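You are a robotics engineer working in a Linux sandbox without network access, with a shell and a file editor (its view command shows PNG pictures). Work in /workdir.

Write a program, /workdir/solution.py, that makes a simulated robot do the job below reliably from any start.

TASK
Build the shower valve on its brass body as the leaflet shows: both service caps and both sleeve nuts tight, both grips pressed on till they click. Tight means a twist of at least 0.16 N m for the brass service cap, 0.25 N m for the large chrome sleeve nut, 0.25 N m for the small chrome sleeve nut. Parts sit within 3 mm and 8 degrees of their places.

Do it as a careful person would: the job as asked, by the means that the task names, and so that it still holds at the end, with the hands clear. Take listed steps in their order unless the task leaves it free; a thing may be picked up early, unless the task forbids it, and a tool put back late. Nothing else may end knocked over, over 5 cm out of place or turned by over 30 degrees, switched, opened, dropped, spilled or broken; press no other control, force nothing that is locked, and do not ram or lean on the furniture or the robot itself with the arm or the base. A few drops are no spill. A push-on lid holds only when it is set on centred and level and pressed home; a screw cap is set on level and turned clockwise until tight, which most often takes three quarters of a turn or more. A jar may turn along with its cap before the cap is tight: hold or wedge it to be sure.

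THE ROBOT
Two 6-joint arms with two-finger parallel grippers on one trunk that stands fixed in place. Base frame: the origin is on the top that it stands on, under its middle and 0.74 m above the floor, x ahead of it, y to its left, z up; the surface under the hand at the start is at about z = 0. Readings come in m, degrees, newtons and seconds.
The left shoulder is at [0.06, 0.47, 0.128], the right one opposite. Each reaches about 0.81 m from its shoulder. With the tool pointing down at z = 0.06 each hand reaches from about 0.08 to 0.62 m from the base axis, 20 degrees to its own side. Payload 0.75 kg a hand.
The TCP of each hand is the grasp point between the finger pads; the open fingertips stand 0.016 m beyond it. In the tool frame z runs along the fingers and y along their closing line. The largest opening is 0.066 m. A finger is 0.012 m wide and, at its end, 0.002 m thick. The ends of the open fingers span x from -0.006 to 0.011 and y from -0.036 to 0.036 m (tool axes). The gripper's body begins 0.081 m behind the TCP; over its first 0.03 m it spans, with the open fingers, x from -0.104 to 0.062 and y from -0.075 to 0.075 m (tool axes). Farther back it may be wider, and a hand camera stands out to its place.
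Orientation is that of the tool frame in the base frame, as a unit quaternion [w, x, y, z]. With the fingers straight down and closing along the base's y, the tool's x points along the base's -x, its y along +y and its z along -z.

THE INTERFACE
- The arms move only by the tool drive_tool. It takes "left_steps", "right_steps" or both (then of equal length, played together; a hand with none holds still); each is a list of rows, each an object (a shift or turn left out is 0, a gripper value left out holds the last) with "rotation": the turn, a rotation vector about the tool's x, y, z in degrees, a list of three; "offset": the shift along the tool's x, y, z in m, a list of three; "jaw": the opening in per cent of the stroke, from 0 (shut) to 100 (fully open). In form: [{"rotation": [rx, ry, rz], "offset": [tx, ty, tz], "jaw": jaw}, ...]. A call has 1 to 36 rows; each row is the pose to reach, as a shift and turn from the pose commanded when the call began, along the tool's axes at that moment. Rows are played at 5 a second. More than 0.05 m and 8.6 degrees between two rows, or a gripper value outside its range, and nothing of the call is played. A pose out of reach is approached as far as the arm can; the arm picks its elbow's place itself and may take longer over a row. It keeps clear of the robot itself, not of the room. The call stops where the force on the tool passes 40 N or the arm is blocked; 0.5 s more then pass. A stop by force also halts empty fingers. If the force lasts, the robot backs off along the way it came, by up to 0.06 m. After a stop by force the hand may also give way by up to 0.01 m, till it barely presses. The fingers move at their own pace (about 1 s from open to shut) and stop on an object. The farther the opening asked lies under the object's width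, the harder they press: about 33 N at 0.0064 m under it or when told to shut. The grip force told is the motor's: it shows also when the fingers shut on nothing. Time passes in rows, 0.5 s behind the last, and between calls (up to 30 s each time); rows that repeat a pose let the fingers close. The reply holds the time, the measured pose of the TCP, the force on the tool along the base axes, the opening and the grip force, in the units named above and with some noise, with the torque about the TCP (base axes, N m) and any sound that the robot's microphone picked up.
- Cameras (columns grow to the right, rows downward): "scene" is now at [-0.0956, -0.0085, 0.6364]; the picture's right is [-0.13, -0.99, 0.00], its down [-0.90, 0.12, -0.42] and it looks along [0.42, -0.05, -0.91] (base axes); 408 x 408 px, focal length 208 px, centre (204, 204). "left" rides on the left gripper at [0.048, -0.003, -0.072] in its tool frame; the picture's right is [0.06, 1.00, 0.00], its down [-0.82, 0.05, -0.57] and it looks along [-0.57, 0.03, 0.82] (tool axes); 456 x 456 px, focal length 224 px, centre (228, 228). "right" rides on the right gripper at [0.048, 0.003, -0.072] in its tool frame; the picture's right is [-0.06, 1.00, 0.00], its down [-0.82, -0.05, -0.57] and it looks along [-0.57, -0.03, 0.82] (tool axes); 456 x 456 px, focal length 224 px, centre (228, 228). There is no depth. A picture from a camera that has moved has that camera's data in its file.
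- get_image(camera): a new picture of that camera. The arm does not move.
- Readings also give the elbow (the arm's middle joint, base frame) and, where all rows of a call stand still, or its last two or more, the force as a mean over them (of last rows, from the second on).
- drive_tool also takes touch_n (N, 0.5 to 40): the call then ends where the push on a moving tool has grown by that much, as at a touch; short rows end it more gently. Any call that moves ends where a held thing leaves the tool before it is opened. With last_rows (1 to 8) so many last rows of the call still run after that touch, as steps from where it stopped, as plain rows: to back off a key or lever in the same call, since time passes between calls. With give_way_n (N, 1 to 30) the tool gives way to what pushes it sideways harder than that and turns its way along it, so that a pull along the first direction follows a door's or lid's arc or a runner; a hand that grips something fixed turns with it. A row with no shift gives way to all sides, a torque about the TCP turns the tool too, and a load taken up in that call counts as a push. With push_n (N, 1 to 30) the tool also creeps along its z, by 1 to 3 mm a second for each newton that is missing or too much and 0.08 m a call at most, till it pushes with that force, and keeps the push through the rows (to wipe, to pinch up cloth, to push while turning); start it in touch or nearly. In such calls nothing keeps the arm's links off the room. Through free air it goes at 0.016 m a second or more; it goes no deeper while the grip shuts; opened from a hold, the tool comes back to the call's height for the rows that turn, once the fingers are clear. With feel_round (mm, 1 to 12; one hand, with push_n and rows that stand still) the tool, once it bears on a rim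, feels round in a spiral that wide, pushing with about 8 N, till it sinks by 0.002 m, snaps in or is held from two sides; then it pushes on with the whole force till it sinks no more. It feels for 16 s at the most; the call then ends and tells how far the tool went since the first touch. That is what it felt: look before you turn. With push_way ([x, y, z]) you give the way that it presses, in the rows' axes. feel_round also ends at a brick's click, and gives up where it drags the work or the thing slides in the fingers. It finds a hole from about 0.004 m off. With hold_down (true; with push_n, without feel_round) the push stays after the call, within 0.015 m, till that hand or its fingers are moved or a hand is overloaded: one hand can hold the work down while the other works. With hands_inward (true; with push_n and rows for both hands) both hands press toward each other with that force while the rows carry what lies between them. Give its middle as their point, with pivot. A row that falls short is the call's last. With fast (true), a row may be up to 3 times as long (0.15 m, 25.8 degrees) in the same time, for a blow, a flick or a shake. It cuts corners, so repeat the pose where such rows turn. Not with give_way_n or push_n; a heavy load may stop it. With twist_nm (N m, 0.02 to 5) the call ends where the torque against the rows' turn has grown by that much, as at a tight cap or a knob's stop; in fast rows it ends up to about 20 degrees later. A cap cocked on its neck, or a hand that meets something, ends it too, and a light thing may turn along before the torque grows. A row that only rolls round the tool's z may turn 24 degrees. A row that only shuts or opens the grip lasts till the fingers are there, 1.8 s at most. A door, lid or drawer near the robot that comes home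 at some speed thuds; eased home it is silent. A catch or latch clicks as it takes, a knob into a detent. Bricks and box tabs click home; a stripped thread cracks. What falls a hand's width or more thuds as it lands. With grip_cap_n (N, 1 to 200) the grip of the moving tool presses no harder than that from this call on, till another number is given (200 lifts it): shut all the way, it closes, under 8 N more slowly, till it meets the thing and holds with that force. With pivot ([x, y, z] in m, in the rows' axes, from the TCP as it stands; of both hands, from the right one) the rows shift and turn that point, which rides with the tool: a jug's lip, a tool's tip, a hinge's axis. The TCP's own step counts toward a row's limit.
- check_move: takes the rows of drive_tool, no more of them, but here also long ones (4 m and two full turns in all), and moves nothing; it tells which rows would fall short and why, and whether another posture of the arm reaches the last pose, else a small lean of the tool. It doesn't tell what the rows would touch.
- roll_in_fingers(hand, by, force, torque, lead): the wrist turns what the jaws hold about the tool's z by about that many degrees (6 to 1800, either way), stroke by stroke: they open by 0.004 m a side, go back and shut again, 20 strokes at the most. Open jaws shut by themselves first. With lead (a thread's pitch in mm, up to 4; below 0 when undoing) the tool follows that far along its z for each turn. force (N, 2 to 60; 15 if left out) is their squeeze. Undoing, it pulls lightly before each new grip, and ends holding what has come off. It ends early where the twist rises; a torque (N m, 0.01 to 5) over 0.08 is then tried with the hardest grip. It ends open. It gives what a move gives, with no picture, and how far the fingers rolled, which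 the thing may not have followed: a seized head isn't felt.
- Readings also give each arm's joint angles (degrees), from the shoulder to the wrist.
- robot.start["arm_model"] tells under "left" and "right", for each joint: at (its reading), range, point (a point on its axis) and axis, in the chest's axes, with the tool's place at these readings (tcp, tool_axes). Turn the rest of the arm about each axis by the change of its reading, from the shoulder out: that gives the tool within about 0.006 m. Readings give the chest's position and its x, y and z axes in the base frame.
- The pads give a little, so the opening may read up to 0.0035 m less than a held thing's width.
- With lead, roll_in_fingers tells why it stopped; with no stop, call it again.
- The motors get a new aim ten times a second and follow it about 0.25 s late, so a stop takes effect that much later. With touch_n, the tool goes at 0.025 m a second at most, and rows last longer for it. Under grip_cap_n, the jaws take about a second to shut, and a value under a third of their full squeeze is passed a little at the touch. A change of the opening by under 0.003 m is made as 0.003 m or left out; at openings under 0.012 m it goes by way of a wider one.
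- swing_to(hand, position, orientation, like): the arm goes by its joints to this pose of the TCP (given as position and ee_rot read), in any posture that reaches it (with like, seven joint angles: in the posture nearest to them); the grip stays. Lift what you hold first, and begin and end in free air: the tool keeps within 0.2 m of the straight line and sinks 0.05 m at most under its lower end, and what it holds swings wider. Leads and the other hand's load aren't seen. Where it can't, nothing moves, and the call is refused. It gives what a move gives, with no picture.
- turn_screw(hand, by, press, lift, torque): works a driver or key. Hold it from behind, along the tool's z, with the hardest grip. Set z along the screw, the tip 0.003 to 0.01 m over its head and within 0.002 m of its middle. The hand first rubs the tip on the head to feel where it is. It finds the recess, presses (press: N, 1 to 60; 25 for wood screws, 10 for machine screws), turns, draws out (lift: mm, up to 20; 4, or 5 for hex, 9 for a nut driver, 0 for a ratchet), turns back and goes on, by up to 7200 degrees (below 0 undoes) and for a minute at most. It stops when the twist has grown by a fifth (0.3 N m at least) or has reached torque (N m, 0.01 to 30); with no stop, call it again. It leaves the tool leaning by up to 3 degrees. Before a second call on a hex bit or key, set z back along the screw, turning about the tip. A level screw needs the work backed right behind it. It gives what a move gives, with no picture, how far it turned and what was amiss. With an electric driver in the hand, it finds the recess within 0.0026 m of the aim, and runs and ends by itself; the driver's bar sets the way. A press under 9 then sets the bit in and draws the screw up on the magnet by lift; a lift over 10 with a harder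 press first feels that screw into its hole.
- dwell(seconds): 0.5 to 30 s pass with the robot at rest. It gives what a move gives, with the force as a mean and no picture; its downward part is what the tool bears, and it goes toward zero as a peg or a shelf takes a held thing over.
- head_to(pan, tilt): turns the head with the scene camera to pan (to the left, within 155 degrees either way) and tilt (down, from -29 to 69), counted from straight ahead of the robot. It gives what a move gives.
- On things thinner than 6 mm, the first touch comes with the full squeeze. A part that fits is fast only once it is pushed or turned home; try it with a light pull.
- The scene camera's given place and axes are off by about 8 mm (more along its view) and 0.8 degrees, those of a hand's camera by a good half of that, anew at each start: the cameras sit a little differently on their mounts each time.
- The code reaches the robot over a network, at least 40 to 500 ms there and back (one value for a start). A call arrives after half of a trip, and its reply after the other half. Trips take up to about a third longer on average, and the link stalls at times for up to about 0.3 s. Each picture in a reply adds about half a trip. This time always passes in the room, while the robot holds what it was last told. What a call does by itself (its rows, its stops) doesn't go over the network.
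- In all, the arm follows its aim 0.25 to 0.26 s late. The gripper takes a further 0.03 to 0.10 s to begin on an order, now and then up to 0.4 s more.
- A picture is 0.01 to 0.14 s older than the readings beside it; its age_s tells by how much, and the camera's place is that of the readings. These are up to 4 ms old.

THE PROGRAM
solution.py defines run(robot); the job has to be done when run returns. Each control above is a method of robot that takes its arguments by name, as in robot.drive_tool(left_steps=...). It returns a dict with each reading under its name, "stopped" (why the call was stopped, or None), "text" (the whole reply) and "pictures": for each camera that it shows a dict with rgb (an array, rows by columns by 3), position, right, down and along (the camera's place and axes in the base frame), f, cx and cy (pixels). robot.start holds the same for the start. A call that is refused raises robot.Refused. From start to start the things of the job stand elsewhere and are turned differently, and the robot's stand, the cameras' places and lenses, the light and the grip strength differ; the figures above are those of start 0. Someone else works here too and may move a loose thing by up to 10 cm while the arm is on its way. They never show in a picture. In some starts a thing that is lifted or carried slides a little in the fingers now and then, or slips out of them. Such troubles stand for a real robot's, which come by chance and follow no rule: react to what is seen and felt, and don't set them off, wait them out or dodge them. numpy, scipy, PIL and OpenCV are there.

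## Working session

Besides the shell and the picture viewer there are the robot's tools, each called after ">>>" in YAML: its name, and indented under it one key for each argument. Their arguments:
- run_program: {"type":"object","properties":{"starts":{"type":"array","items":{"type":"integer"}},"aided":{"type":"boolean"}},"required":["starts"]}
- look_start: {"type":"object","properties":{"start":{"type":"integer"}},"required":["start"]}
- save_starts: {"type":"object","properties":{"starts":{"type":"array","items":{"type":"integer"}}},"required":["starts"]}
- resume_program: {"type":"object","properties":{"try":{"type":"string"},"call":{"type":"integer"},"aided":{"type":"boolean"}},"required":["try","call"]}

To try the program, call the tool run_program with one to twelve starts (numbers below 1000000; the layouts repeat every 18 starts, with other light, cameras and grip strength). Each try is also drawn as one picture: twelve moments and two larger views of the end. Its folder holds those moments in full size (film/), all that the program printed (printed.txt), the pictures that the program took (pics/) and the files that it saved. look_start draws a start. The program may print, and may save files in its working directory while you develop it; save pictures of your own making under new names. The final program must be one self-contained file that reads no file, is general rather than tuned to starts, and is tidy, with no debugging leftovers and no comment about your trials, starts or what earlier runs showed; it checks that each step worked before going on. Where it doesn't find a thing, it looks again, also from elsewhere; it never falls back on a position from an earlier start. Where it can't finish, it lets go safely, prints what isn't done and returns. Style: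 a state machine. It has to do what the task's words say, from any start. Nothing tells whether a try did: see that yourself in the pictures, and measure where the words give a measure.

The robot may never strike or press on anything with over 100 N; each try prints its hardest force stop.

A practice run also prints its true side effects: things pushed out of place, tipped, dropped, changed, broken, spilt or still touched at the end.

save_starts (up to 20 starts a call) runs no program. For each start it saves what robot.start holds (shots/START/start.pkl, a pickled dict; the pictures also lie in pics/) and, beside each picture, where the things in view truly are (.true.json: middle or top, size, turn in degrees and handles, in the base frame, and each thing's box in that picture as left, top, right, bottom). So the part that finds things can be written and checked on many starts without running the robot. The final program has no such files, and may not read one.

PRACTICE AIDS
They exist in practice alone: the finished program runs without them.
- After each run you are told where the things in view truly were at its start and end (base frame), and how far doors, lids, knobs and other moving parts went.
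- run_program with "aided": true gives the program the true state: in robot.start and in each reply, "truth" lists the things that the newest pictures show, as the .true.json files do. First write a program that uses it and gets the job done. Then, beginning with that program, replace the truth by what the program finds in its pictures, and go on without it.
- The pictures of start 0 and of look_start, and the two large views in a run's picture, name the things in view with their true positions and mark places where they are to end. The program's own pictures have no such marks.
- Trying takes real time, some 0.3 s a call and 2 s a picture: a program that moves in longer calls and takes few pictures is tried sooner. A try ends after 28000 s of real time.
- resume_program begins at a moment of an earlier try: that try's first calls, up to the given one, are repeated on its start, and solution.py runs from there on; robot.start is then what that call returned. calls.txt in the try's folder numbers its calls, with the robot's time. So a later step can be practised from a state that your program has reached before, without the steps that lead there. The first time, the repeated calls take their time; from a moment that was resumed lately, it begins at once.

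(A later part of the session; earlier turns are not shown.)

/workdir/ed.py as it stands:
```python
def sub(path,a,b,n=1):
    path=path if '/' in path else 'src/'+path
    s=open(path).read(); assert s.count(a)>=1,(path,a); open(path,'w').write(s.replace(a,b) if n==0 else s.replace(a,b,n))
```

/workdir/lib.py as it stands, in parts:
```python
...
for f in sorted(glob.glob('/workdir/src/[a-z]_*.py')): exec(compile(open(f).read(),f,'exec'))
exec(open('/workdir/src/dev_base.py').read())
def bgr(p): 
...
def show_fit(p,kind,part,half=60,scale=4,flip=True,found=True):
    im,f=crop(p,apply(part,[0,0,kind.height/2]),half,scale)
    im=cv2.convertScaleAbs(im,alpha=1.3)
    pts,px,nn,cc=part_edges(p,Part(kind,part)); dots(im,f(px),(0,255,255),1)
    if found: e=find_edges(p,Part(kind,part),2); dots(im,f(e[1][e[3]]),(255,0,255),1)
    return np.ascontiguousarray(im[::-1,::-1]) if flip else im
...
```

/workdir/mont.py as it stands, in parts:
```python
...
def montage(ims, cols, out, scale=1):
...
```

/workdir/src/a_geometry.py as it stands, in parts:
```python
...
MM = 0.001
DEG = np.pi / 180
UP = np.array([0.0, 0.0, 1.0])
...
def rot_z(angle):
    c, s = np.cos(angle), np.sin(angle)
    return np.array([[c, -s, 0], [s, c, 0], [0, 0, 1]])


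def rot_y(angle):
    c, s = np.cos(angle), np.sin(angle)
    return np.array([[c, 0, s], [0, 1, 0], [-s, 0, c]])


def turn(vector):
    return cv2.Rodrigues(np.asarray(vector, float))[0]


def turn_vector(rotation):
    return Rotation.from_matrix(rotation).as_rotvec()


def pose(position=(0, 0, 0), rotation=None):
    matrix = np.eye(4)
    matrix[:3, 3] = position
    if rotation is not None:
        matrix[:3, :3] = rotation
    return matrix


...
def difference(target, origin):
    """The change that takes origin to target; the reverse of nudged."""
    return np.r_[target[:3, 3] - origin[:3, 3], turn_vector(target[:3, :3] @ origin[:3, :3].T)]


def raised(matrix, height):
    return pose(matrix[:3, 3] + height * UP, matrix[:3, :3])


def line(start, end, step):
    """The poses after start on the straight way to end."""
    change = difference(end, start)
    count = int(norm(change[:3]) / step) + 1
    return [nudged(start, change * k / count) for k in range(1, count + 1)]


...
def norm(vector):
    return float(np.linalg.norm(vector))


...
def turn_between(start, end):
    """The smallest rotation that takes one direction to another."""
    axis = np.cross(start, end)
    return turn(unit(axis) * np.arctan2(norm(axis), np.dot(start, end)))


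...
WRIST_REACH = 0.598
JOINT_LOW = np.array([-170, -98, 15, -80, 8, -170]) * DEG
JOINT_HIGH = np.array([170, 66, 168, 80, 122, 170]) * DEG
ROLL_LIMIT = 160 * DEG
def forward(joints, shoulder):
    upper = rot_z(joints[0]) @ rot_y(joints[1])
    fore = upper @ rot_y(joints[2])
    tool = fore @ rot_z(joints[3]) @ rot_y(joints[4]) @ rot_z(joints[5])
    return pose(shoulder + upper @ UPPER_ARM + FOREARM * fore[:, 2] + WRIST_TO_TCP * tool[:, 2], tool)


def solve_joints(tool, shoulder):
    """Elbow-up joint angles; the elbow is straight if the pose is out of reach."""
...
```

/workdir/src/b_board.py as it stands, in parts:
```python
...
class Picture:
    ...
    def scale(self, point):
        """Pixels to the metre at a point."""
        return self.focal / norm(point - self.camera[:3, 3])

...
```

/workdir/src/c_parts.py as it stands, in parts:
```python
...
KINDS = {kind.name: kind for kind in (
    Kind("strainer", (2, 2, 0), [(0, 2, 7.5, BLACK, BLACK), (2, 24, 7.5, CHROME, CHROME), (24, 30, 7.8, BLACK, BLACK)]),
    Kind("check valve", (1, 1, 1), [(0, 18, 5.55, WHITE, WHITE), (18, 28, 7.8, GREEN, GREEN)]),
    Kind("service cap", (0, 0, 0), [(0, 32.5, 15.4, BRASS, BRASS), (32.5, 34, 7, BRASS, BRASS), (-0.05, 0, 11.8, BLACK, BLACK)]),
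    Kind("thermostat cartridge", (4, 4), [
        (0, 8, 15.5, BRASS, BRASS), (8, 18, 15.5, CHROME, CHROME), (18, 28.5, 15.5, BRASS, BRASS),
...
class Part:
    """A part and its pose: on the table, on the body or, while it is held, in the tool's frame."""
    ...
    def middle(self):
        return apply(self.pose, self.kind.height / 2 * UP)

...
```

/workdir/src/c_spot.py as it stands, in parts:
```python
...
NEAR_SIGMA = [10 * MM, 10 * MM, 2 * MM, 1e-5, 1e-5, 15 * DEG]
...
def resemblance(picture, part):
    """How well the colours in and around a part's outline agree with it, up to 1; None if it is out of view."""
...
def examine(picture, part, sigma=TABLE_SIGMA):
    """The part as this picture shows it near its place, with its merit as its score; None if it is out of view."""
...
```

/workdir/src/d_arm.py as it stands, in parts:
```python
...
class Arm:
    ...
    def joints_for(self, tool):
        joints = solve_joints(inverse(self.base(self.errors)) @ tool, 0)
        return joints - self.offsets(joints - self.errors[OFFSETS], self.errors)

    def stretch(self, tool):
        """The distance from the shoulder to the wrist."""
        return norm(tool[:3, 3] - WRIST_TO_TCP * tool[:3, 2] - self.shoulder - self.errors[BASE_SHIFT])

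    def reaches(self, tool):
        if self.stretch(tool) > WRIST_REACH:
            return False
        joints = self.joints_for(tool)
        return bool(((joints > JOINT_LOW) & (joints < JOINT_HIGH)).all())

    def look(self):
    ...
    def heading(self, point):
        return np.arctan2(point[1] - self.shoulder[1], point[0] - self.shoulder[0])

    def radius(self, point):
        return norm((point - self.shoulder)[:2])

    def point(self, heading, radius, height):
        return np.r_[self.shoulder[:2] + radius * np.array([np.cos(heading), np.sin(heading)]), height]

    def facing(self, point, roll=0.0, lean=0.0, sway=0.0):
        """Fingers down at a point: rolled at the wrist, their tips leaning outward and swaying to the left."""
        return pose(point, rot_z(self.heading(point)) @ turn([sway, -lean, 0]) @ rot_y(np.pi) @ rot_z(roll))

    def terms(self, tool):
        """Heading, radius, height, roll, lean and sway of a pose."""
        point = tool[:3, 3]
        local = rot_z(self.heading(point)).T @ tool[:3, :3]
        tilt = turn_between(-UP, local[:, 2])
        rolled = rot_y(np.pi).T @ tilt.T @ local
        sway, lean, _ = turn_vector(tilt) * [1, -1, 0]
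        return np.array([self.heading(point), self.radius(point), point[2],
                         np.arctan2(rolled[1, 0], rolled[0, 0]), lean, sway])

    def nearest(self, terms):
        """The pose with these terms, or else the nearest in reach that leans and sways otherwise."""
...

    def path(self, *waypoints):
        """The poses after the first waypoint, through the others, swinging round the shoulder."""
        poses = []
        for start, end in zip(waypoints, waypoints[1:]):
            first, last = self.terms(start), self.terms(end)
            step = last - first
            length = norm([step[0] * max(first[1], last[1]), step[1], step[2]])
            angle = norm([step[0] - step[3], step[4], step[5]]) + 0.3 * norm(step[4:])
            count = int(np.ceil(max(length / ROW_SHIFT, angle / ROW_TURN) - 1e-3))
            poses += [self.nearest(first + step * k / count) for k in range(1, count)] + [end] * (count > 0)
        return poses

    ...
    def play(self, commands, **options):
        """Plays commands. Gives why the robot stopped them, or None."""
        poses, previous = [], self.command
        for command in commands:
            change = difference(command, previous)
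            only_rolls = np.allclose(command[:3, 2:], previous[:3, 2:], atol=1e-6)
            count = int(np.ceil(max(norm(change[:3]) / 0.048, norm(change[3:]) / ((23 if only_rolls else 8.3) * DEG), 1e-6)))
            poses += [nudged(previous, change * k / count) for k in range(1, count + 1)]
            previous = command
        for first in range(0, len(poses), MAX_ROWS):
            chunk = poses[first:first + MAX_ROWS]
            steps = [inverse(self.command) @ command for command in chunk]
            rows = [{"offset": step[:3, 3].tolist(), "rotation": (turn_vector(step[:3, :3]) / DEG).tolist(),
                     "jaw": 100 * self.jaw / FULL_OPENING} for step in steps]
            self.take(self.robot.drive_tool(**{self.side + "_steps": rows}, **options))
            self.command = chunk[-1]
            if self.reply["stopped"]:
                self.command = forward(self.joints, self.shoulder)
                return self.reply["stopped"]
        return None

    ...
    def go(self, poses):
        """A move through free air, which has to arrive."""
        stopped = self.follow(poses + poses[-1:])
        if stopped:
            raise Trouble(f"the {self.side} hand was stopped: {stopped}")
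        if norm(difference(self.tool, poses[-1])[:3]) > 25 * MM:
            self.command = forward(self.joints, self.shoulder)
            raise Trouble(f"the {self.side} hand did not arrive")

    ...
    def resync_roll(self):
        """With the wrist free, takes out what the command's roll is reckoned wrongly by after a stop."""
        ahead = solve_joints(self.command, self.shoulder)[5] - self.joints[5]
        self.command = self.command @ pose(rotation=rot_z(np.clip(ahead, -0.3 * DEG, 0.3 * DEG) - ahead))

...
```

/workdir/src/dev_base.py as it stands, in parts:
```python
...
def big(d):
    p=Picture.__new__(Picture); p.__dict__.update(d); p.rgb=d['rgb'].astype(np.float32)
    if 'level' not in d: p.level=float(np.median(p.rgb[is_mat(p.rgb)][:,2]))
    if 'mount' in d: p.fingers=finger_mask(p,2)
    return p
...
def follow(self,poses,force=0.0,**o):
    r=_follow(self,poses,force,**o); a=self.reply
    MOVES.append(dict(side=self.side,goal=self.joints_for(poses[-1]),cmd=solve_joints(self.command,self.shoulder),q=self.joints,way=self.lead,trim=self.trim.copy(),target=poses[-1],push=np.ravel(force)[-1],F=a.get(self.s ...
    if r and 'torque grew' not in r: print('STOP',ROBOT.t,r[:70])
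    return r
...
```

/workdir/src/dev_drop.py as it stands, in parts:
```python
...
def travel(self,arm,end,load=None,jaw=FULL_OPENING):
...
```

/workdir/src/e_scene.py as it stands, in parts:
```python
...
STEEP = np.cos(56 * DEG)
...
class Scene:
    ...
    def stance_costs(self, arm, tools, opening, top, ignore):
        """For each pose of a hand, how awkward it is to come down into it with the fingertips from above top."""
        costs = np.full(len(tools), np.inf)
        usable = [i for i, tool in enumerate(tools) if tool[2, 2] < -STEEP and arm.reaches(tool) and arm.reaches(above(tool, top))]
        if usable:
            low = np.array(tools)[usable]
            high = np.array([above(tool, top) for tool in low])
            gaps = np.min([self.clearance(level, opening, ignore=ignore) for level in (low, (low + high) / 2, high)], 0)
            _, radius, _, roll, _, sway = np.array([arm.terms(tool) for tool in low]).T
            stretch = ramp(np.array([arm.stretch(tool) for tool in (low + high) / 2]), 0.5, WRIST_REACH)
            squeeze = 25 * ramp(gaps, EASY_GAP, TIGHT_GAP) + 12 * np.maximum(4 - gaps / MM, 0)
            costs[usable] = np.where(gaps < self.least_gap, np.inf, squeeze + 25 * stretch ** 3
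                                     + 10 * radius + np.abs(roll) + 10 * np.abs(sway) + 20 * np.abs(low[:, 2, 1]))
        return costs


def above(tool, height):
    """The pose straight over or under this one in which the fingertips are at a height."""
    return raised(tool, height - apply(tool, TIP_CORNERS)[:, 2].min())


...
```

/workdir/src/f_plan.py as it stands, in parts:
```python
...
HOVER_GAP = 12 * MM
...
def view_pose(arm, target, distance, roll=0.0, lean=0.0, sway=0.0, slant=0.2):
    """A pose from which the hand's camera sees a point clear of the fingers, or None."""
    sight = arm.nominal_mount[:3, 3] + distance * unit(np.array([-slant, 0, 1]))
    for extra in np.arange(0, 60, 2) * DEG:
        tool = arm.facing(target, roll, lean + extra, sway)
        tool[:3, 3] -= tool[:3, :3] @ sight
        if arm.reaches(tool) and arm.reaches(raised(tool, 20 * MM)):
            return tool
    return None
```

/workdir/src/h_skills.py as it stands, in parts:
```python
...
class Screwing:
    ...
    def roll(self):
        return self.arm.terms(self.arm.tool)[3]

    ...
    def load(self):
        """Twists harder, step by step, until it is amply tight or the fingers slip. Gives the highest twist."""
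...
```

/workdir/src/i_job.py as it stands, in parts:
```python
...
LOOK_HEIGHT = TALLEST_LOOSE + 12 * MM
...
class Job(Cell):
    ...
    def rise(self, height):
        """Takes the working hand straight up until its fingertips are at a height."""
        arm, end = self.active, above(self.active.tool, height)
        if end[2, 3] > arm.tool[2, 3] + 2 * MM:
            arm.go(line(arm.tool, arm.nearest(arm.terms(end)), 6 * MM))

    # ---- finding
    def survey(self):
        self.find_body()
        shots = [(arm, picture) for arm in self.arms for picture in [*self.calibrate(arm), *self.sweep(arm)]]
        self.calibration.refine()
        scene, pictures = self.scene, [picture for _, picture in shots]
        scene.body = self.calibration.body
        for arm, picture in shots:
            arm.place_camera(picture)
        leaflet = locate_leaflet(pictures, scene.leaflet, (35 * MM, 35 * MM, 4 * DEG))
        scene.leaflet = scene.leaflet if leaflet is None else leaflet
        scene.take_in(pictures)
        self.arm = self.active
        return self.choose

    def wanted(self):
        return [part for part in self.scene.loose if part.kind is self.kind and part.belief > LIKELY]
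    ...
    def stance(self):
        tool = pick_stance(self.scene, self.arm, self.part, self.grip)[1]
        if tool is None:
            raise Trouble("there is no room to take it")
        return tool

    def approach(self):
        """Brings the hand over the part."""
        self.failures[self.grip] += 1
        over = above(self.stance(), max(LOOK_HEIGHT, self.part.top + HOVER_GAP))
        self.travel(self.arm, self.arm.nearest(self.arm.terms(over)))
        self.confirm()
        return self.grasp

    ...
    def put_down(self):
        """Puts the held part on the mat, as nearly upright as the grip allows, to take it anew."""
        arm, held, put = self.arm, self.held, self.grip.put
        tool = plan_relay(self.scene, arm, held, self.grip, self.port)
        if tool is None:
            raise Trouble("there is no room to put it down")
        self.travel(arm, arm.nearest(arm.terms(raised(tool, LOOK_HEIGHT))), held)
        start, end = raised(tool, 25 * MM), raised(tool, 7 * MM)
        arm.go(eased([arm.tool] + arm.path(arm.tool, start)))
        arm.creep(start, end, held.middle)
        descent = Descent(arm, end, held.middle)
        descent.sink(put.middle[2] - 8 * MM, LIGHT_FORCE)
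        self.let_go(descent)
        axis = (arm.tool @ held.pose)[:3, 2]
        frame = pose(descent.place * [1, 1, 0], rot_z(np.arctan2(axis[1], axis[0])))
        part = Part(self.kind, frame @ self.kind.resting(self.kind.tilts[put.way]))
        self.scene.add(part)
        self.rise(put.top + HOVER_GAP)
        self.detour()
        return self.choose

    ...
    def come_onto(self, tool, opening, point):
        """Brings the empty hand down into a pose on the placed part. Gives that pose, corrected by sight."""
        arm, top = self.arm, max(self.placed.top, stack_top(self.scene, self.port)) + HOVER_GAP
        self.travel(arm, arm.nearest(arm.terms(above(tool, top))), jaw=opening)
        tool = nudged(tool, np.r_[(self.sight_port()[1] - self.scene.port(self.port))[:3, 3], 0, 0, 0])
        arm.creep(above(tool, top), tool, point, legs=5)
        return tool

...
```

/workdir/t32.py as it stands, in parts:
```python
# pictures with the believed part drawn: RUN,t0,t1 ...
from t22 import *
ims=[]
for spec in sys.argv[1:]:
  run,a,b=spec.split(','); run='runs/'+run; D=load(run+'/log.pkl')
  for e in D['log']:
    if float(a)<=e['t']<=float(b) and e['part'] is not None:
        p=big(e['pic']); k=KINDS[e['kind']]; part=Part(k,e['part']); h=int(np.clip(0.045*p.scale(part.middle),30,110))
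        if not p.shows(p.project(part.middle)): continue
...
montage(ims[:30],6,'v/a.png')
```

```bash
cd /workdir && python3 - <<'E'
from ed import sub
sub('d_arm.py','''        """Fingers down at a point: rolled at the wrist, their tips leaning outward and swaying to the left."""
        return pose(point, rot_z(self.heading(point)) @ turn([sway, -lean, 0]) @ rot_y(np.pi) @ rot_z(roll))
''','''        """Fingers down at a point: the last joint at roll, their tips leaning outward and swaying to the left."""
        tool = pose(point, rot_z(self.heading(point)) @ turn([sway, -lean, 0]) @ rot_y(np.pi))
        return tool @ pose(rotation=rot_z(roll - self.roll(tool)))
''')
sub('d_arm.py','''    def point(self, heading''','''    def roll(self, tool):
        return solve_joints(tool, self.shoulder)[5]

    def point(self, heading''')
sub('d_arm.py','''        local = rot_z(self.heading(point)).T @ tool[:3, :3]
        tilt = turn_between(-UP, local[:, 2])
        rolled = rot_y(np.pi).T @ tilt.T @ local
        sway, lean, _ = turn_vector(tilt) * [1, -1, 0]
        return np.array([self.heading(point), self.radius(point), point[2],
                         np.arctan2(rolled[1, 0], rolled[0, 0]), lean, sway])
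''','''        sway, lean, _ = turn_vector(turn_between(-UP, tool[:3, 2] @ rot_z(self.heading(point)))) * [1, -1, 0]
        return np.array([self.heading(point), self.radius(point), point[2], self.roll(tool), lean, sway])
''')
sub('d_arm.py','''    def path(self, *waypoints):''','''    def lifted(self, tool, height):
        """The pose over this one with the fingertips at a height, turned as little as the arm's reach asks."""
        roll, terms = self.roll(tool), self.terms(above(tool, height))
        terms[3] = np.clip(np.unwrap([roll, terms[3]])[1], -max(ROLL_LIMIT, -roll), max(ROLL_LIMIT, roll))
        return self.nearest(terms)

    def path(self, *waypoints):''')
sub('d_arm.py','''            if self.reply["stopped"]:
                self.command = forward(self.joints, self.shoulder)
                return self.reply["stopped"]
''','''            if self.reply["stopped"] or "out of reach" in self.reply["text"]:
                self.command = forward(self.joints, self.shoulder)
                return self.reply["stopped"]
''')
sub('d_arm.py','''        if norm(difference(self.tool, poses[-1])[:3]) > 25 * MM:
            self.command = forward(self.joints, self.shoulder)
''','''        miss = difference(self.tool, poses[-1])
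        if norm(miss[:3]) > 25 * MM or norm(miss[3:]) > 10 * DEG:
''')
sub('d_arm.py','ahead = solve_joints(self.command, self.shoulder)[5] - self.joints[5]','ahead = self.roll(self.command) - self.joints[5]')
sub('h_skills.py','return self.arm.terms(self.arm.tool)[3]','return self.arm.roll(self.arm.tool)')
sub('a_geometry.py','''JOINT_LOW = np.array([-170, -98, 15, -80, 8, -170]) * DEG
JOINT_HIGH = np.array([170, 66, 168, 80, 122, 170]) * DEG''','''JOINT_LOW = np.array([-170, -98, 15, -80, 8, -167]) * DEG
JOINT_HIGH = np.array([170, 66, 168, 80, 122, 167]) * DEG''')
sub('i_job.py','''        arm, end = self.active, above(self.active.tool, height)
        if end[2, 3] > arm.tool[2, 3] + 2 * MM:
            arm.go(line(arm.tool, arm.nearest(arm.terms(end)), 6 * MM))
''','''        arm = self.active
        if above(arm.tool, height)[2, 3] > arm.tool[2, 3] + 2 * MM:
            arm.go(line(arm.tool, arm.lifted(arm.tool, height), 6 * MM))
''')
sub('i_job.py','''        over = above(self.stance(), max(LOOK_HEIGHT, self.part.top + HOVER_GAP))
        self.travel(self.arm, self.arm.nearest(self.arm.terms(over)))
''','''        self.travel(self.arm, self.arm.lifted(self.stance(), max(LOOK_HEIGHT, self.part.top + HOVER_GAP)))
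''')
sub('i_job.py','self.travel(arm, arm.nearest(arm.terms(raised(tool, LOOK_HEIGHT))), held)','self.travel(arm, arm.lifted(tool, LOOK_HEIGHT + put.middle[2]), held)')
sub('i_job.py','self.travel(arm, arm.nearest(arm.terms(above(tool, top))), jaw=opening)','self.travel(arm, arm.lifted(tool, top), jaw=opening)')
sub('e_scene.py','''        usable = [i for i, tool in enumerate(tools) if tool[2, 2] < -STEEP and arm.reaches(tool) and arm.reaches(above(tool, top))]
''','''        usable = [i for i, tool in enumerate(tools) if tool[2, 2] < -STEEP and arm.reaches(tool, above(tool, top))]
''')
sub('d_arm.py','''    def reaches(self, tool):
        if self.stretch(tool) > WRIST_REACH:
            return False
        joints = self.joints_for(tool)
        return bool(((joints > JOINT_LOW) & (joints < JOINT_HIGH)).all())
''','''    def reaches(self, *tools):
        """Whether the arm gets to these poses, and from one to another without swinging a joint round."""
        if max(map(self.stretch, tools)) > WRIST_REACH:
            return False
        joints = np.array([self.joints_for(tool) for tool in tools])
        return bool(((joints > JOINT_LOW) & (joints < JOINT_HIGH) & (np.ptp(joints, axis=0) < 45 * DEG)).all())
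''')
sub('f_plan.py','if arm.reaches(tool) and arm.reaches(raised(tool, 20 * MM)):','if arm.reaches(tool, raised(tool, 20 * MM)):')
sub('dev_base.py',"    if r and 'torque grew'","    if 'out of reach' in a['text']: print('SHORT',ROBOT.t,a['text'].split('as the arm can')[1][:110])\n    if r and 'torque grew'")
E
python3 - <<'E'
import pickle
s=pickle.load(open('/workdir/shots/0/start.pkl','rb')); print(s['arm_model']['left']['range'])
E
grep -n "stance()" -B2 -A3 src/i_job.py | sed -n 1,30p
for s in 100 101 102 103 104 105 106 107 108; do echo "== $s"; grep -E "FORCED|!!|way [12]|put_down| search|left the tool" runs/027_start$s/events.txt | grep -v "forced drop\|did not arrive" | sed 's/ approach / A /; s/relay True/R/; s/#[0-9]* //' | cut -c1-110 | head -60; done | head -250
```

```text
[[-175.0, 175.0], [-104.0, 70.0], [0.0, 0.0], [2.0, 178.0], [-175.0, 175.0], [-105.0, 126.0], [-175.0, 175.0]]
144-        """Brings the hand over the part."""
145-        self.failures[self.grip] += 1
146:        self.travel(self.arm, self.arm.lifted(self.stance(), max(LOOK_HEIGHT, self.part.top + HOVER_GAP)))
147-        self.confirm()
148-        return self.grasp
149-
150-    def grasp(self):
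151:        arm, grip, tool = self.arm, self.grip, self.stance()
152-        hover, middle = above(tool, self.part.top + HOVER_GAP), self.part.middle
153-        arm.jaw = grip.opening
154-        arm.go(eased([arm.tool] + arm.path(arm.tool, hover)))
== 100
203s put_down strainer left
304s FORCED DROP check valve [325.  27. 130.]
305s search check valve left
414s A check valve left tilt 50 w16 way 1->0 at [373.  94.   7.] b0.72 r 0.49 R
424s A check valve left tilt 50 w16 way 1->0 at [373.  95.   7.] b0.74 r 0.49 R
449s A check valve left tilt 45 w16 way 1->0 at [373.  94.   7.] b0.76 r 0.49 R
452s A check valve left tilt 50 w16 way 1->0 at [373.  94.   7.] b0.76 r 0.49 R
458s A check valve left tilt -45 w16 way 1->0 at [373.  94.   7.] b0.76 r 0.49 R
458s A check valve left tilt 50 w16 way 1->0 at [373.  94.   7.] b0.76 r 0.49 R
459s A check valve left tilt 45 w16 way 1->0 at [373.  94.   7.] b0.76 r 0.49 R
461s A check valve left tilt 50 w16 way 1->0 at [373.  94.   7.] b0.76 r 0.49 R
== 101
244s FORCED DROP strainer [404. 198. 133.]
245s search strainer left
303s A strainer left tilt 50 w16 way 1->0 at [449. 357.   8.] b0.74 r 0.40 R
331s put_down strainer left
574s FORCED DROP service cap [281. 119. 128.]
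602s search service cap left
832s A service cap left tilt 90 w31 way 1->1 at [179. 147.  15.] b0.68 r 0.34 R
860s put_down service cap left
909s A service cap left tilt 120 w31 way 1->1 at [437. 476.  15.] b0.72 r 0.38 R
935s !! it is not where it was
970s A service cap left tilt 65 w31 way 1->1 at [437. 476.  18.] b0.68 r 0.38 R
991s A service cap left tilt 105 w31 way 1->1 at [437. 475.  18.] b0.71 r 0.38 R
1010s put_down service cap left
1062s A service cap left tilt 50 w31 way 1->0 at [438. 469.  15.] b0.63 r 0.38 R
1088s put_down service cap left
1407s FORCED DROP flow cartridge [406.  30. 134.]
1446s search flow cartridge right
1511s !! no hand can take it
1511s !! no hand can take it
1511s !! no hand can take it
1511s A flow cartridge left tilt -65 w19 way 1->1 at [449.   0.  16.] b0.43 r 0.61 R
1530s !! it is not where it was
1561s A flow cartridge right tilt -50 w19 way 1->0 at [448.   3.  28.] b0.43 r 0.61 R
1598s put_down flow cartridge right
1639s !! it is not where it was
1667s A flow cartridge left tilt -50 w19 way 1->0 at [181. 111.  16.] b0.61 r 0.38 R
1685s !! the fingers are 5 mm off
1689s A flow cartridge left tilt -50 w19 way 1->0 at [179. 112.  16.] b0.55 r 0.38 R
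1708s put_down flow cartridge left
2167s FORCED DROP stop ring [323. 106. 147.]
2170s search stop ring left
2352s put_down flow grip right
== 102
160s !! it is not where it was
185s FORCED DROP strainer [319.  68. 140.]
187s search strainer left
209s A strainer left tilt 105 w16 way 1->1 at [310.  99.   8.] b0.61 r 0.45 R
233s put_down strainer left
333s A strainer left tilt 50 w16 way 1->0 at [413. 402.   8.] b0.67 r 0.36 R
350s put_down strainer left
502s FORCED DROP check valve [ 287. -139.  124.]
526s search check valve right
579s A check valve right tilt 50 w16 way 1->0 at [ 258. -206.    7.] b0.76 r 0.33 R
604s put_down check valve right
809s put_down service cap left
979s FORCED DROP thermostat cartridge [ 283. -177.  160.]
980s search thermostat cartridge right
1031s A thermostat cartridge right tilt 50 w25 way 1->0 at [ 191. -232.   20.] b0.65 r 0.27 R
1056s put_down thermostat cartridge right
1386s FORCED DROP small nut [434. -52. 140.]
1388s search small nut right
1689s FORCED DROP flow grip [ 400. -289.  145.]
1690s search flow grip right
== 103
282s FORCED DROP check valve [220.  18. 126.]
306s search check valve left
418s A check valve left tilt 90 w16 way 1->1 at [237. 137.   7.] b0.71 r 0.38 R
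441s put_down check valve left
487s A check valve left tilt 50 w16 way 1->0 at [414. 398.   7.] b0.75 r 0.36 R
508s put_down check valve left
745s put_down service cap left
750s FORCED DROP service cap [119. -27. 132.]
752s search service cap left
844s !! it was not found
844s search service cap left
933s !! it is not where it was
951s A service cap left tilt -45 w31 way 1->0 at [36. 77. 15.] b0.60 r 0.39 R
966s !! the fingers are 3 mm off
970s A service cap left tilt -45 w31 way 1->0 at [34. 77. 15.] b0.63 r 0.39 R
983s !! the fingers are 4 mm off
987s A service cap left tilt -40 w31 way 1->0 at [34. 75. 14.] b0.63 r 0.40 R
1000s !! the fingers are 4 mm off
1004s A service cap left tilt -40 w31 way 1->0 at [35. 74. 15.] b0.51 r 0.40 R
1008s !! there is no room to take it
1008s A service cap left tilt 90 w34 way 1->1 at [32. 71. 14.] b0.47 r 0.40 R
1029s put_down service cap left
1078s A service cap left tilt 50 w31 way 1->0 at [413. 398.  15.] b0.67 r 0.36 R
1097s !! it is not where it was
1125s A service cap left tilt 65 w31 way 1->1 at [412. 398.  15.] b0.67 r 0.36 R
1136s A service cap left tilt 105 w31 way 1->1 at [411. 398.  17.] b0.71 r 0.36 R
1140s !! it is not where it was
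1170s A service cap left tilt 50 w31 way 1->0 at [413. 398.  13.] b0.65 r 0.36 R
1188s !! it is not where it was
1217s A service cap left tilt 78 w31 way 1->1 at [412. 398.  17.] b0.67 r 0.36 R
== 104
224s FORCED DROP strainer [403. 275. 136.]
226s search strainer left
282s A strainer left tilt 50 w16 way 1->0 at [334. 372.   8.] b0.49 r 0.29 R
302s !! the fingers are 3 mm off
307s A strainer left tilt 50 w16 way 1->0 at [334. 373.   4.] b0.53 r 0.29 R
323s put_down strainer left
545s FORCED DROP service cap [220.  40. 127.]
547s search service cap left
1016s FORCED DROP flow cartridge [222. -77. 155.]
1017s search flow cartridge right
1073s A flow cartridge right tilt 105 w19 way 1->1 at [168. -49.  16.] b0.64 r 0.43 R
1092s !! the fingers are 5 mm off
1096s A flow cartridge right tilt 120 w19 way 1->1 at [168. -49.  15.] b0.48 r 0.43 R
1109s !! it is not where it was
1140s A flow cartridge right tilt 90 w19 way 1->1 at [168. -49.  16.] b0.65 r 0.43 R
1164s put_down flow cartridge right
1209s A flow cartridge right tilt 50 w19 way 1->0 at [ 113. -126.   16.] b0.65 r 0.35 R
1230s put_down flow cartridge right
1680s FORCED DROP stop ring [151. 249. 145.]
1682s search stop ring left
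== 105
162s FORCED DROP strainer [259.  66. 136.]
187s search strainer left
307s A strainer left tilt 50 w16 way 1->0 at [199. 143.   8.] b0.63 r 0.36 R
328s put_down strainer left
490s FORCED DROP check valve [229. -25. 122.]
492s search check valve right
540s A check valve right tilt 50 w16 way 1->0 at [106. -65.   7.] b0.82 r 0.41 R
558s put_down check valve right
925s FORCED DROP thermostat cartridge [ 276. -211.  159.]
927s search thermostat cartridge right
982s A thermostat cartridge right tilt -50 w25 way 1->0 at [ 202. -306.   20.] b0.66 r 0.22 R
1000s !! the fingers are 3 mm off
1004s A thermostat cartridge right tilt -50 w25 way 1->0 at [ 203. -307.   20.] b0.66 r 0.22 R
1021s put_down thermostat cartridge right
1378s FORCED DROP small nut [ 349. -248.  143.]
1380s search small nut right
1403s A small nut right tilt 50 w42 way 1->0 at [ 341. -289.   21.] b0.45 r 0.33 R
1428s put_down small nut right
1525s !! it caught on the rim
1527s put_down small nut right
1556s !! it is not where it was
1580s A small nut right tilt 150 w42 way 2->1 at [ 418. -449.   11.] b0.58 r 0.36 R
1602s put_down small nut right
1656s A small nut right tilt 50 w42 way 1->0 at [ 345. -257.   21.] b0.66 r 0.36 R
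1685s !! the right hand was stopped: stopped in row 7 (right hand): the held thing left the tool; the commande
1689s search small nut right
1717s A small nut right tilt 50 w42 way 1->0 at [ 346. -273.   21.] b0.65 r 0.35 R
1745s put_down small nut right
2074s FORCED DROP flow grip [348. -13. 150.]
2100s search flow grip right
== 106
293s FORCED DROP check valve [310. 130. 125.]
320s search check valve left
443s A check valve left tilt 90 w16 way 1->1 at [343. 212.   7.] b0.76 r 0.38 R
465s put_down check valve left
515s A check valve left tilt 50 w16 way 1->0 at [414. 399.   7.] b0.74 r 0.36 R
537s put_down check valve left
780s FORCED DROP service cap [265.  73. 131.]
782s search service cap left
839s A service cap left tilt 50 w31 way 1->0 at [273. 201.  15.] b0.62 r 0.34 R
852s !! it is not where it was
880s A service cap left tilt 50 w31 way 1->0 at [273. 201.  15.] b0.63 r 0.34 R
908s put_down service cap left
1295s FORCED DROP large nut [321. -14. 152.]
1297s search large nut right
1351s A large nut right tilt 90 w51 way 1->1 at [ 326. -121.   25.] b0.49 r 0.44 R
1373s !! it is not where it was
1402s A large nut right tilt 105 w51 way 1->1 at [ 326. -121.   24.] b0.46 r 0.44 R
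1414s !! it is not where it was
1440s A large nut right tilt 120 w51 way 1->1 at [ 326. -121.   24.] b0.45 r 0.44 R
1451s !! it is not where it was
1478s A large nut right tilt 65 w51 way 1->1 at [ 326. -121.   25.] b0.44 r 0.44 R
1486s A large nut right tilt 78 w51 way 1->1 at [ 326. -121.   25.] b0.44 r 0.44 R
1489s !! it is not where it was
1520s A large nut right tilt 90 w51 way 1->1 at [ 326. -121.   24.] b0.51 r 0.44 R
1543s !! it is not where it was
1574s A large nut right tilt -90 w51 way 1->1 at [ 326. -121.   25.] b0.51 r 0.44 R
1586s !! it is not where it was
1632s A large nut right tilt 90 w51 way 1->1 at [ 326. -120.   26.] b0.49 r 0.44 R
1652s !! it is not where it was
1681s A large nut right tilt 105 w51 way 1->1 at [ 326. -120.   24.] b0.46 r 0.44 R
1692s !! it is not where it was
1719s A large nut right tilt 105 w51 way 1->1 at [ 326. -120.   24.] b0.45 r 0.44 R
1730s !! it is not where it was
1758s A large nut right tilt 120 w51 way 1->1 at [ 326. -120.   24.] b0.45 r 0.44 R
1769s !! it is not where it was
1797s A large nut right tilt 120 w51 way 1->1 at [ 326. -120.   24.] b0.45 r 0.44 R
1808s !! it is not where it was
1836s A large nut right tilt 78 w51 way 1->1 at [ 326. -120.   24.] b0.45 r 0.44 R
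1847s !! it is not where it was
1874s A large nut right tilt 65 w51 way 1->1 at [ 326. -121.   25.] b0.47 r 0.44 R
1886s A large nut right tilt 78 w51 way 1->1 at [ 326. -121.   25.] b0.60 r 0.44 R
1895s A large nut right tilt -78 w51 way 1->1 at [ 326. -121.   25.] b0.63 r 0.44 R
1920s put_down large nut right
1927s put_down large nut right
1979s A large nut right tilt 135 w51 way 1->1 at [ 416. -451.   25.] b0.57 r 0.36 R
1993s !! it is not where it was
2023s A large nut right tilt -78 w51 way 1->1 at [ 416. -451.   25.] b0.52 r 0.36 R
2047s put_down large nut right
2101s A large nut right tilt 50 w51 way 1->0 at [ 413. -400.   25.] b0.52 r 0.36 R
2125s put_down large nut right
2559s FORCED DROP temperature grip [348. -33. 149.]
2561s search temperature grip right
== 107
217s FORCED DROP strainer [423.  -3. 140.]
219s search strainer left
275s A strainer left tilt -45 w16 way 1->0 at [423.  58.  20.] b0.56 r 0.55 R
300s put_down strainer left
524s FORCED DROP service cap [321.  22. 127.]
549s search service cap left
735s A service cap right tilt 90 w31 way 1->1 at [ 484. -137.   15.] b0.62 r 0.54 R
761s !! it is not where it was
792s A service cap right tilt 90 w31 way 1->1 at [ 484. -136.   15.] b0.63 r 0.54 R
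807s !! it is not where it was
835s A service cap right tilt 90 w31 way 1->1 at [ 484. -136.   15.] b0.61 r 0.54 R
850s !! it is not where it was
878s A service cap right tilt 90 w31 way 1->1 at [ 484. -136.   15.] b0.61 r 0.54 R
893s !! it is not where it was
921s A service cap right tilt -78 w31 way 1->1 at [ 484. -137.   15.] b0.61 r 0.54 R
944s put_down service cap right
998s A service cap right tilt 78 w31 way 1->1 at [ 365. -499.   15.] b0.70 r 0.31 R
1024s put_down service cap right
1074s A service cap right tilt 50 w31 way 1->0 at [ 365. -500.   15.] b0.69 r 0.31 R
1096s put_down service cap right
1342s FORCED DROP flow cartridge [ 460. -259.  133.]
1344s search flow cartridge right
1395s A flow cartridge right tilt 50 w19 way 1->0 at [ 419. -370.   16.] b0.71 r 0.37 R
1414s put_down flow cartridge right
1810s FORCED DROP stop ring [ 463. -162.  141.]
1812s search stop ring right
== 108
159s !! the fingers are 4 mm off
184s FORCED DROP strainer [210.   3. 135.]
186s search strainer left
300s A strainer left tilt 105 w16 way 1->1 at [165. -49.   8.] b0.68 r 0.53 R
329s !! it is not where it was
367s A strainer left tilt 105 w16 way 1->1 at [165. -50.   8.] b0.68 r 0.53 R
396s !! it is not where it was
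435s A strainer left tilt 105 w16 way 1->1 at [165. -50.   8.] b0.64 r 0.53 R
468s put_down strainer left
518s A strainer left tilt 50 w16 way 1->0 at [418. 474.   8.] b0.63 r 0.36 R
541s put_down strainer left
703s FORCED DROP check valve [224. -70. 126.]
704s search check valve right
756s A check valve right tilt 50 w16 way 1->0 at [ 176. -118.    7.] b0.77 r 0.37 R
775s put_down check valve right
1007s !! the left hand was stopped: stopped in row 4 (left hand): the held thing left the tool; the commanded 
1009s search service cap left
1214s FORCED DROP thermostat cartridge [ 370. -145.  141.]
1216s search thermostat cartridge right
1268s A thermostat cartridge right tilt 50 w25 way 1->0 at [ 434. -262.   20.] b0.67 r 0.43 R
```

```bash
cd /workdir && python3 t32.py 027_start106,1350,1545 027_start107,735,810 && python3 tt.py 2>/dev/null | head -3; cat tt.py cv.py
```

```text
from lib import *
D=load(sys.argv[1]+'/log.pkl')
last={}
for e in D['log']:
    for t in e['truth'] or []:
        if sys.argv[2] in t['name']:
            print(round(e['t']),e['tag'],e['side'],t['centre'],t['tilt'],t['yaw'])
# crops around a named thing (truth) : RUN name t0 t1 [half scale cols]
from lib import *
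ims=[]
for spec in sys.argv[1].split(';'):
    run,name,a,b=spec.split(','); D=load(f'runs/{run}/log.pkl')
    for e in D['log']:
        if float(a)<=e['t']<=float(b):
            for t in e['truth'] or []:
                if name in t['name']:
                    p=big(e['pic']); c=np.array(t['centre']); px=p.project(c); d=norm(c-p.camera[:3,3])
                    if p.shows(px,10) and d<0.45 and (c-p.camera[:3,3])@p.camera[:3,2]>0.03:
                        h=int(sys.argv[2]); im,f=crop(p,c,h,int(sys.argv[3])); im=np.ascontiguousarray(cv2.convertScaleAbs(im,alpha=1.2)[::-1,::-1]); cv2.putText(im,f"{e['t']:.0f} {e['side'][0]} {d:.2f}",(3,12),0,0.4,(0,255,255)); ims.append(im)
montage(ims[:int(sys.argv[5]) if len(sys.argv)>5 else 24],int(sys.argv[4]),'v/cv.png')
```

View /workdir/v/a.png

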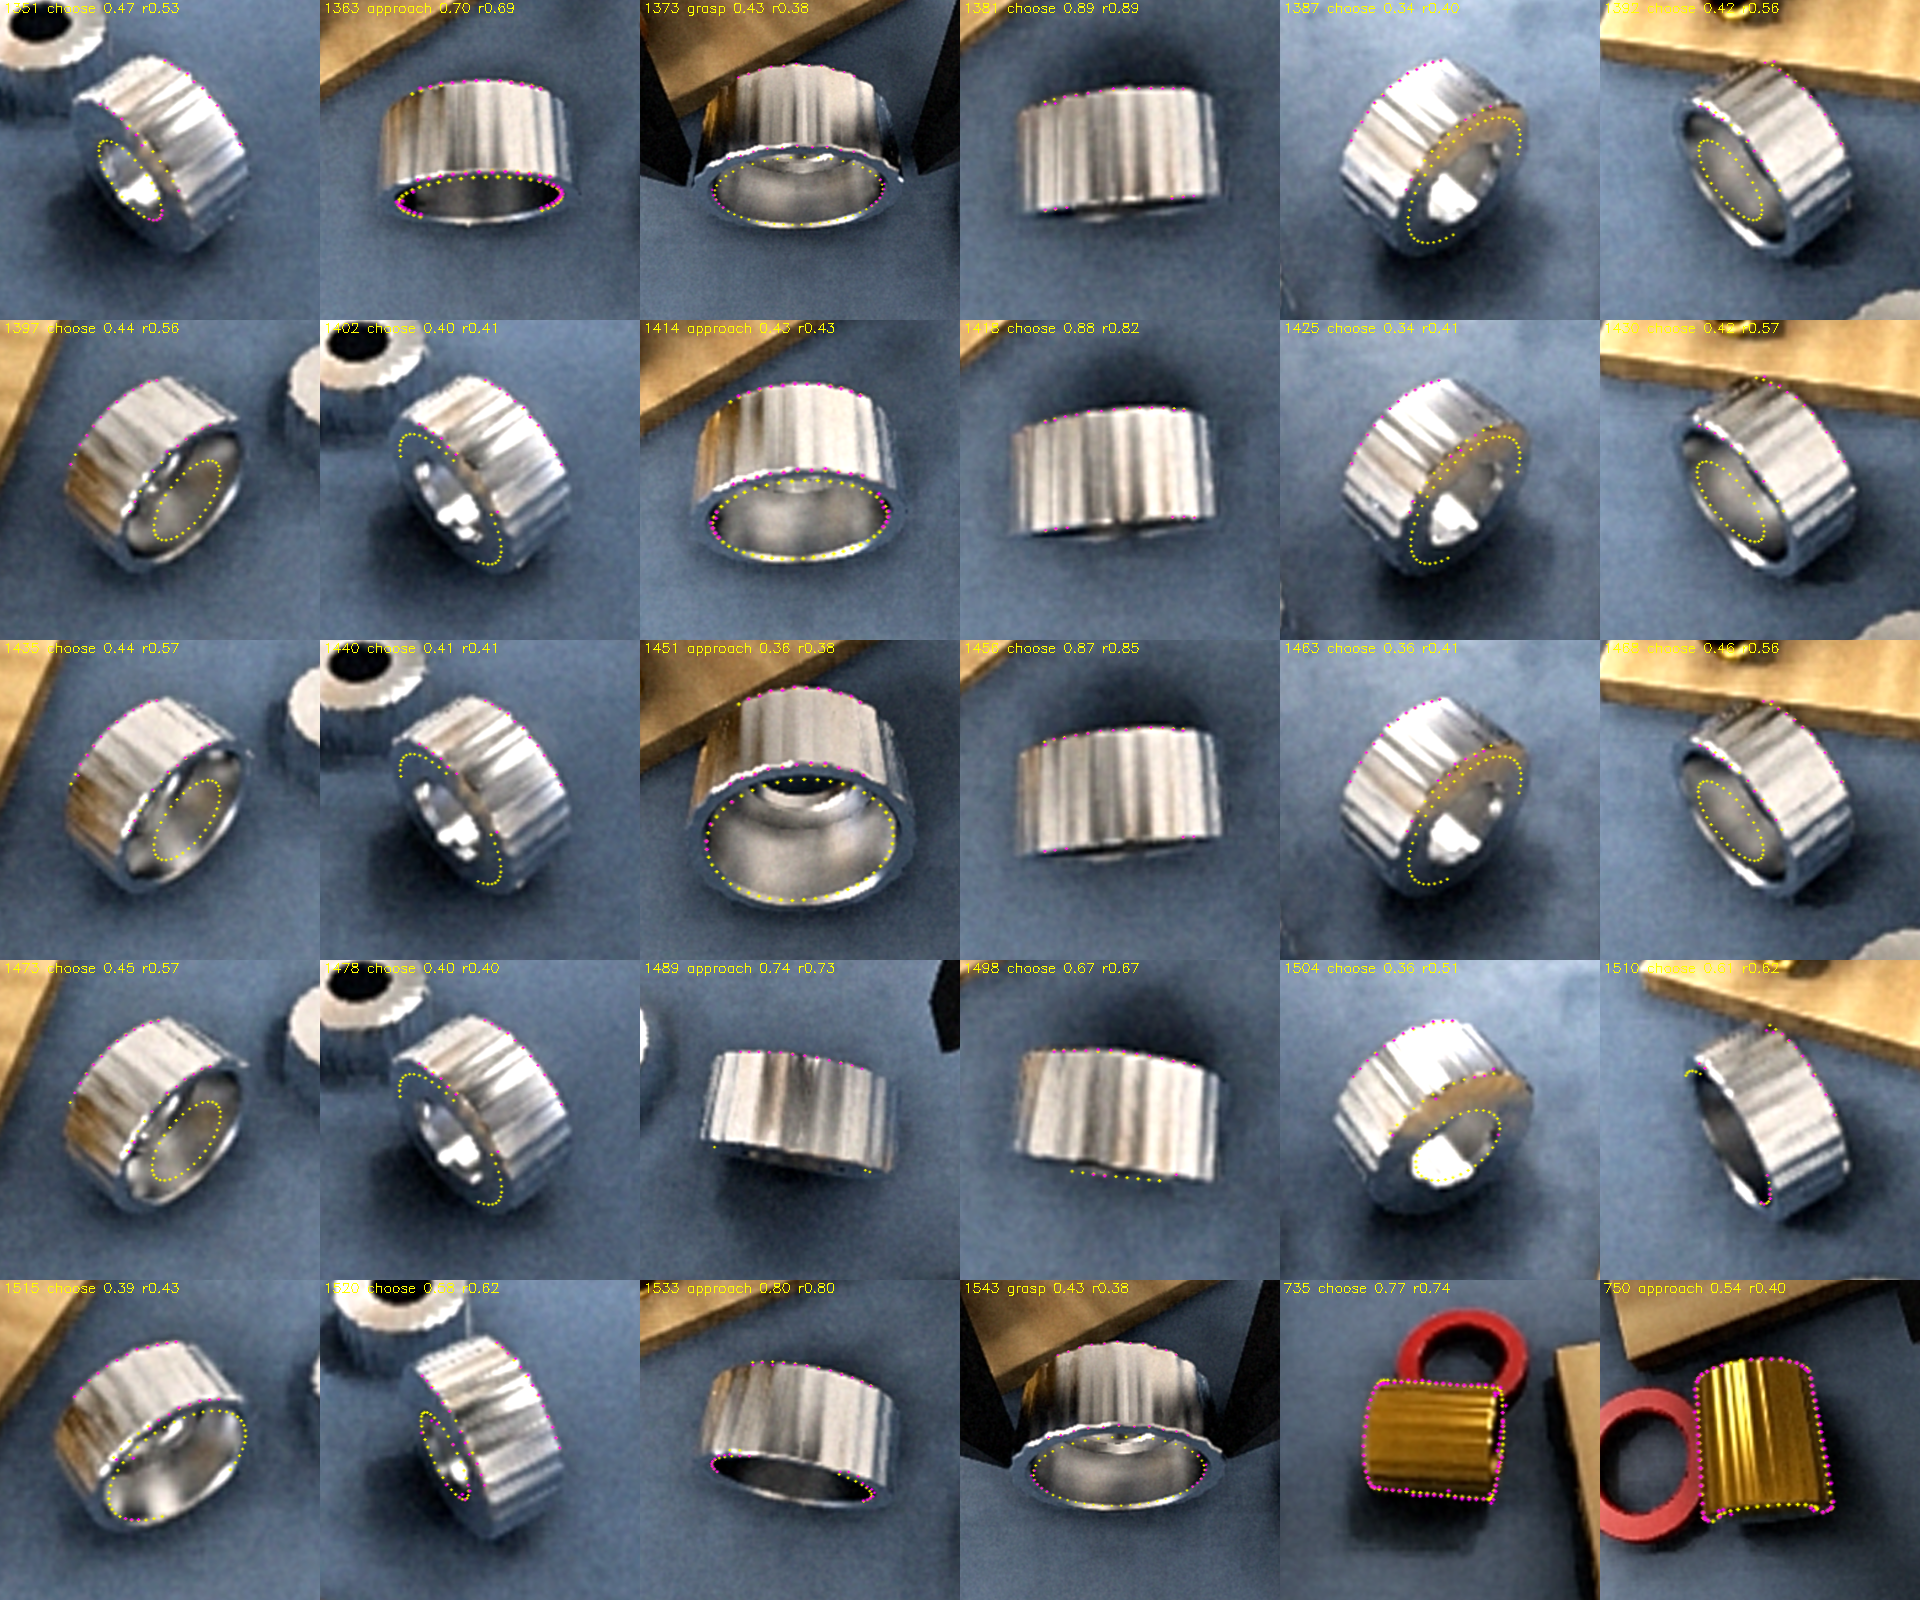

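```bash
cd /workdir && cat > t34.py <<'E'
# pictures at which a Trouble with a given text was raised: RUNGLOB text
from t22 import *
import re
ims=[]
for run in sorted(glob.glob('runs/'+sys.argv[1])):
    ev=open(run+'/events.txt').read().split('\n'); ts=[float(l.split('s ')[0]) for l in ev if '!!' in l and sys.argv[2] in l]
    if not ts: continue
    D=load(run+'/log.pkl'); cnt=Counter()
    for t in ts:
        e=[e for e in D['log'] if e['t']<=t+0.6][-1]
        cnt[e['kind']]+=1
        if cnt[e['kind']]>int(sys.argv[3]) or e['part'] is None: continue
        p=big(e['pic']); k=KINDS[e['kind']]; part=Part(k,e['part']); h=int(np.clip(0.05*p.scale(part.middle),30,130))
        s=examine(p,part,NEAR_SIGMA); im=show_fit(p,k,(s or part).pose,h,max(1,round(160/h))); im=cv2.resize(im,(300,300))
        cv2.putText(im,f'{run[-3:]} {e["t"]:.0f} {e["tag"]} {s.score if s else -1:.2f} r{resemblance(p,s or part) or -1:.2f}',(3,12),0,0.45,(0,255,255)); ims.append(im)
montage(ims[:30],6,'v/a.png')
E
python3 t34.py '027_*' 'not where' 3
```

```text
(no output)
```

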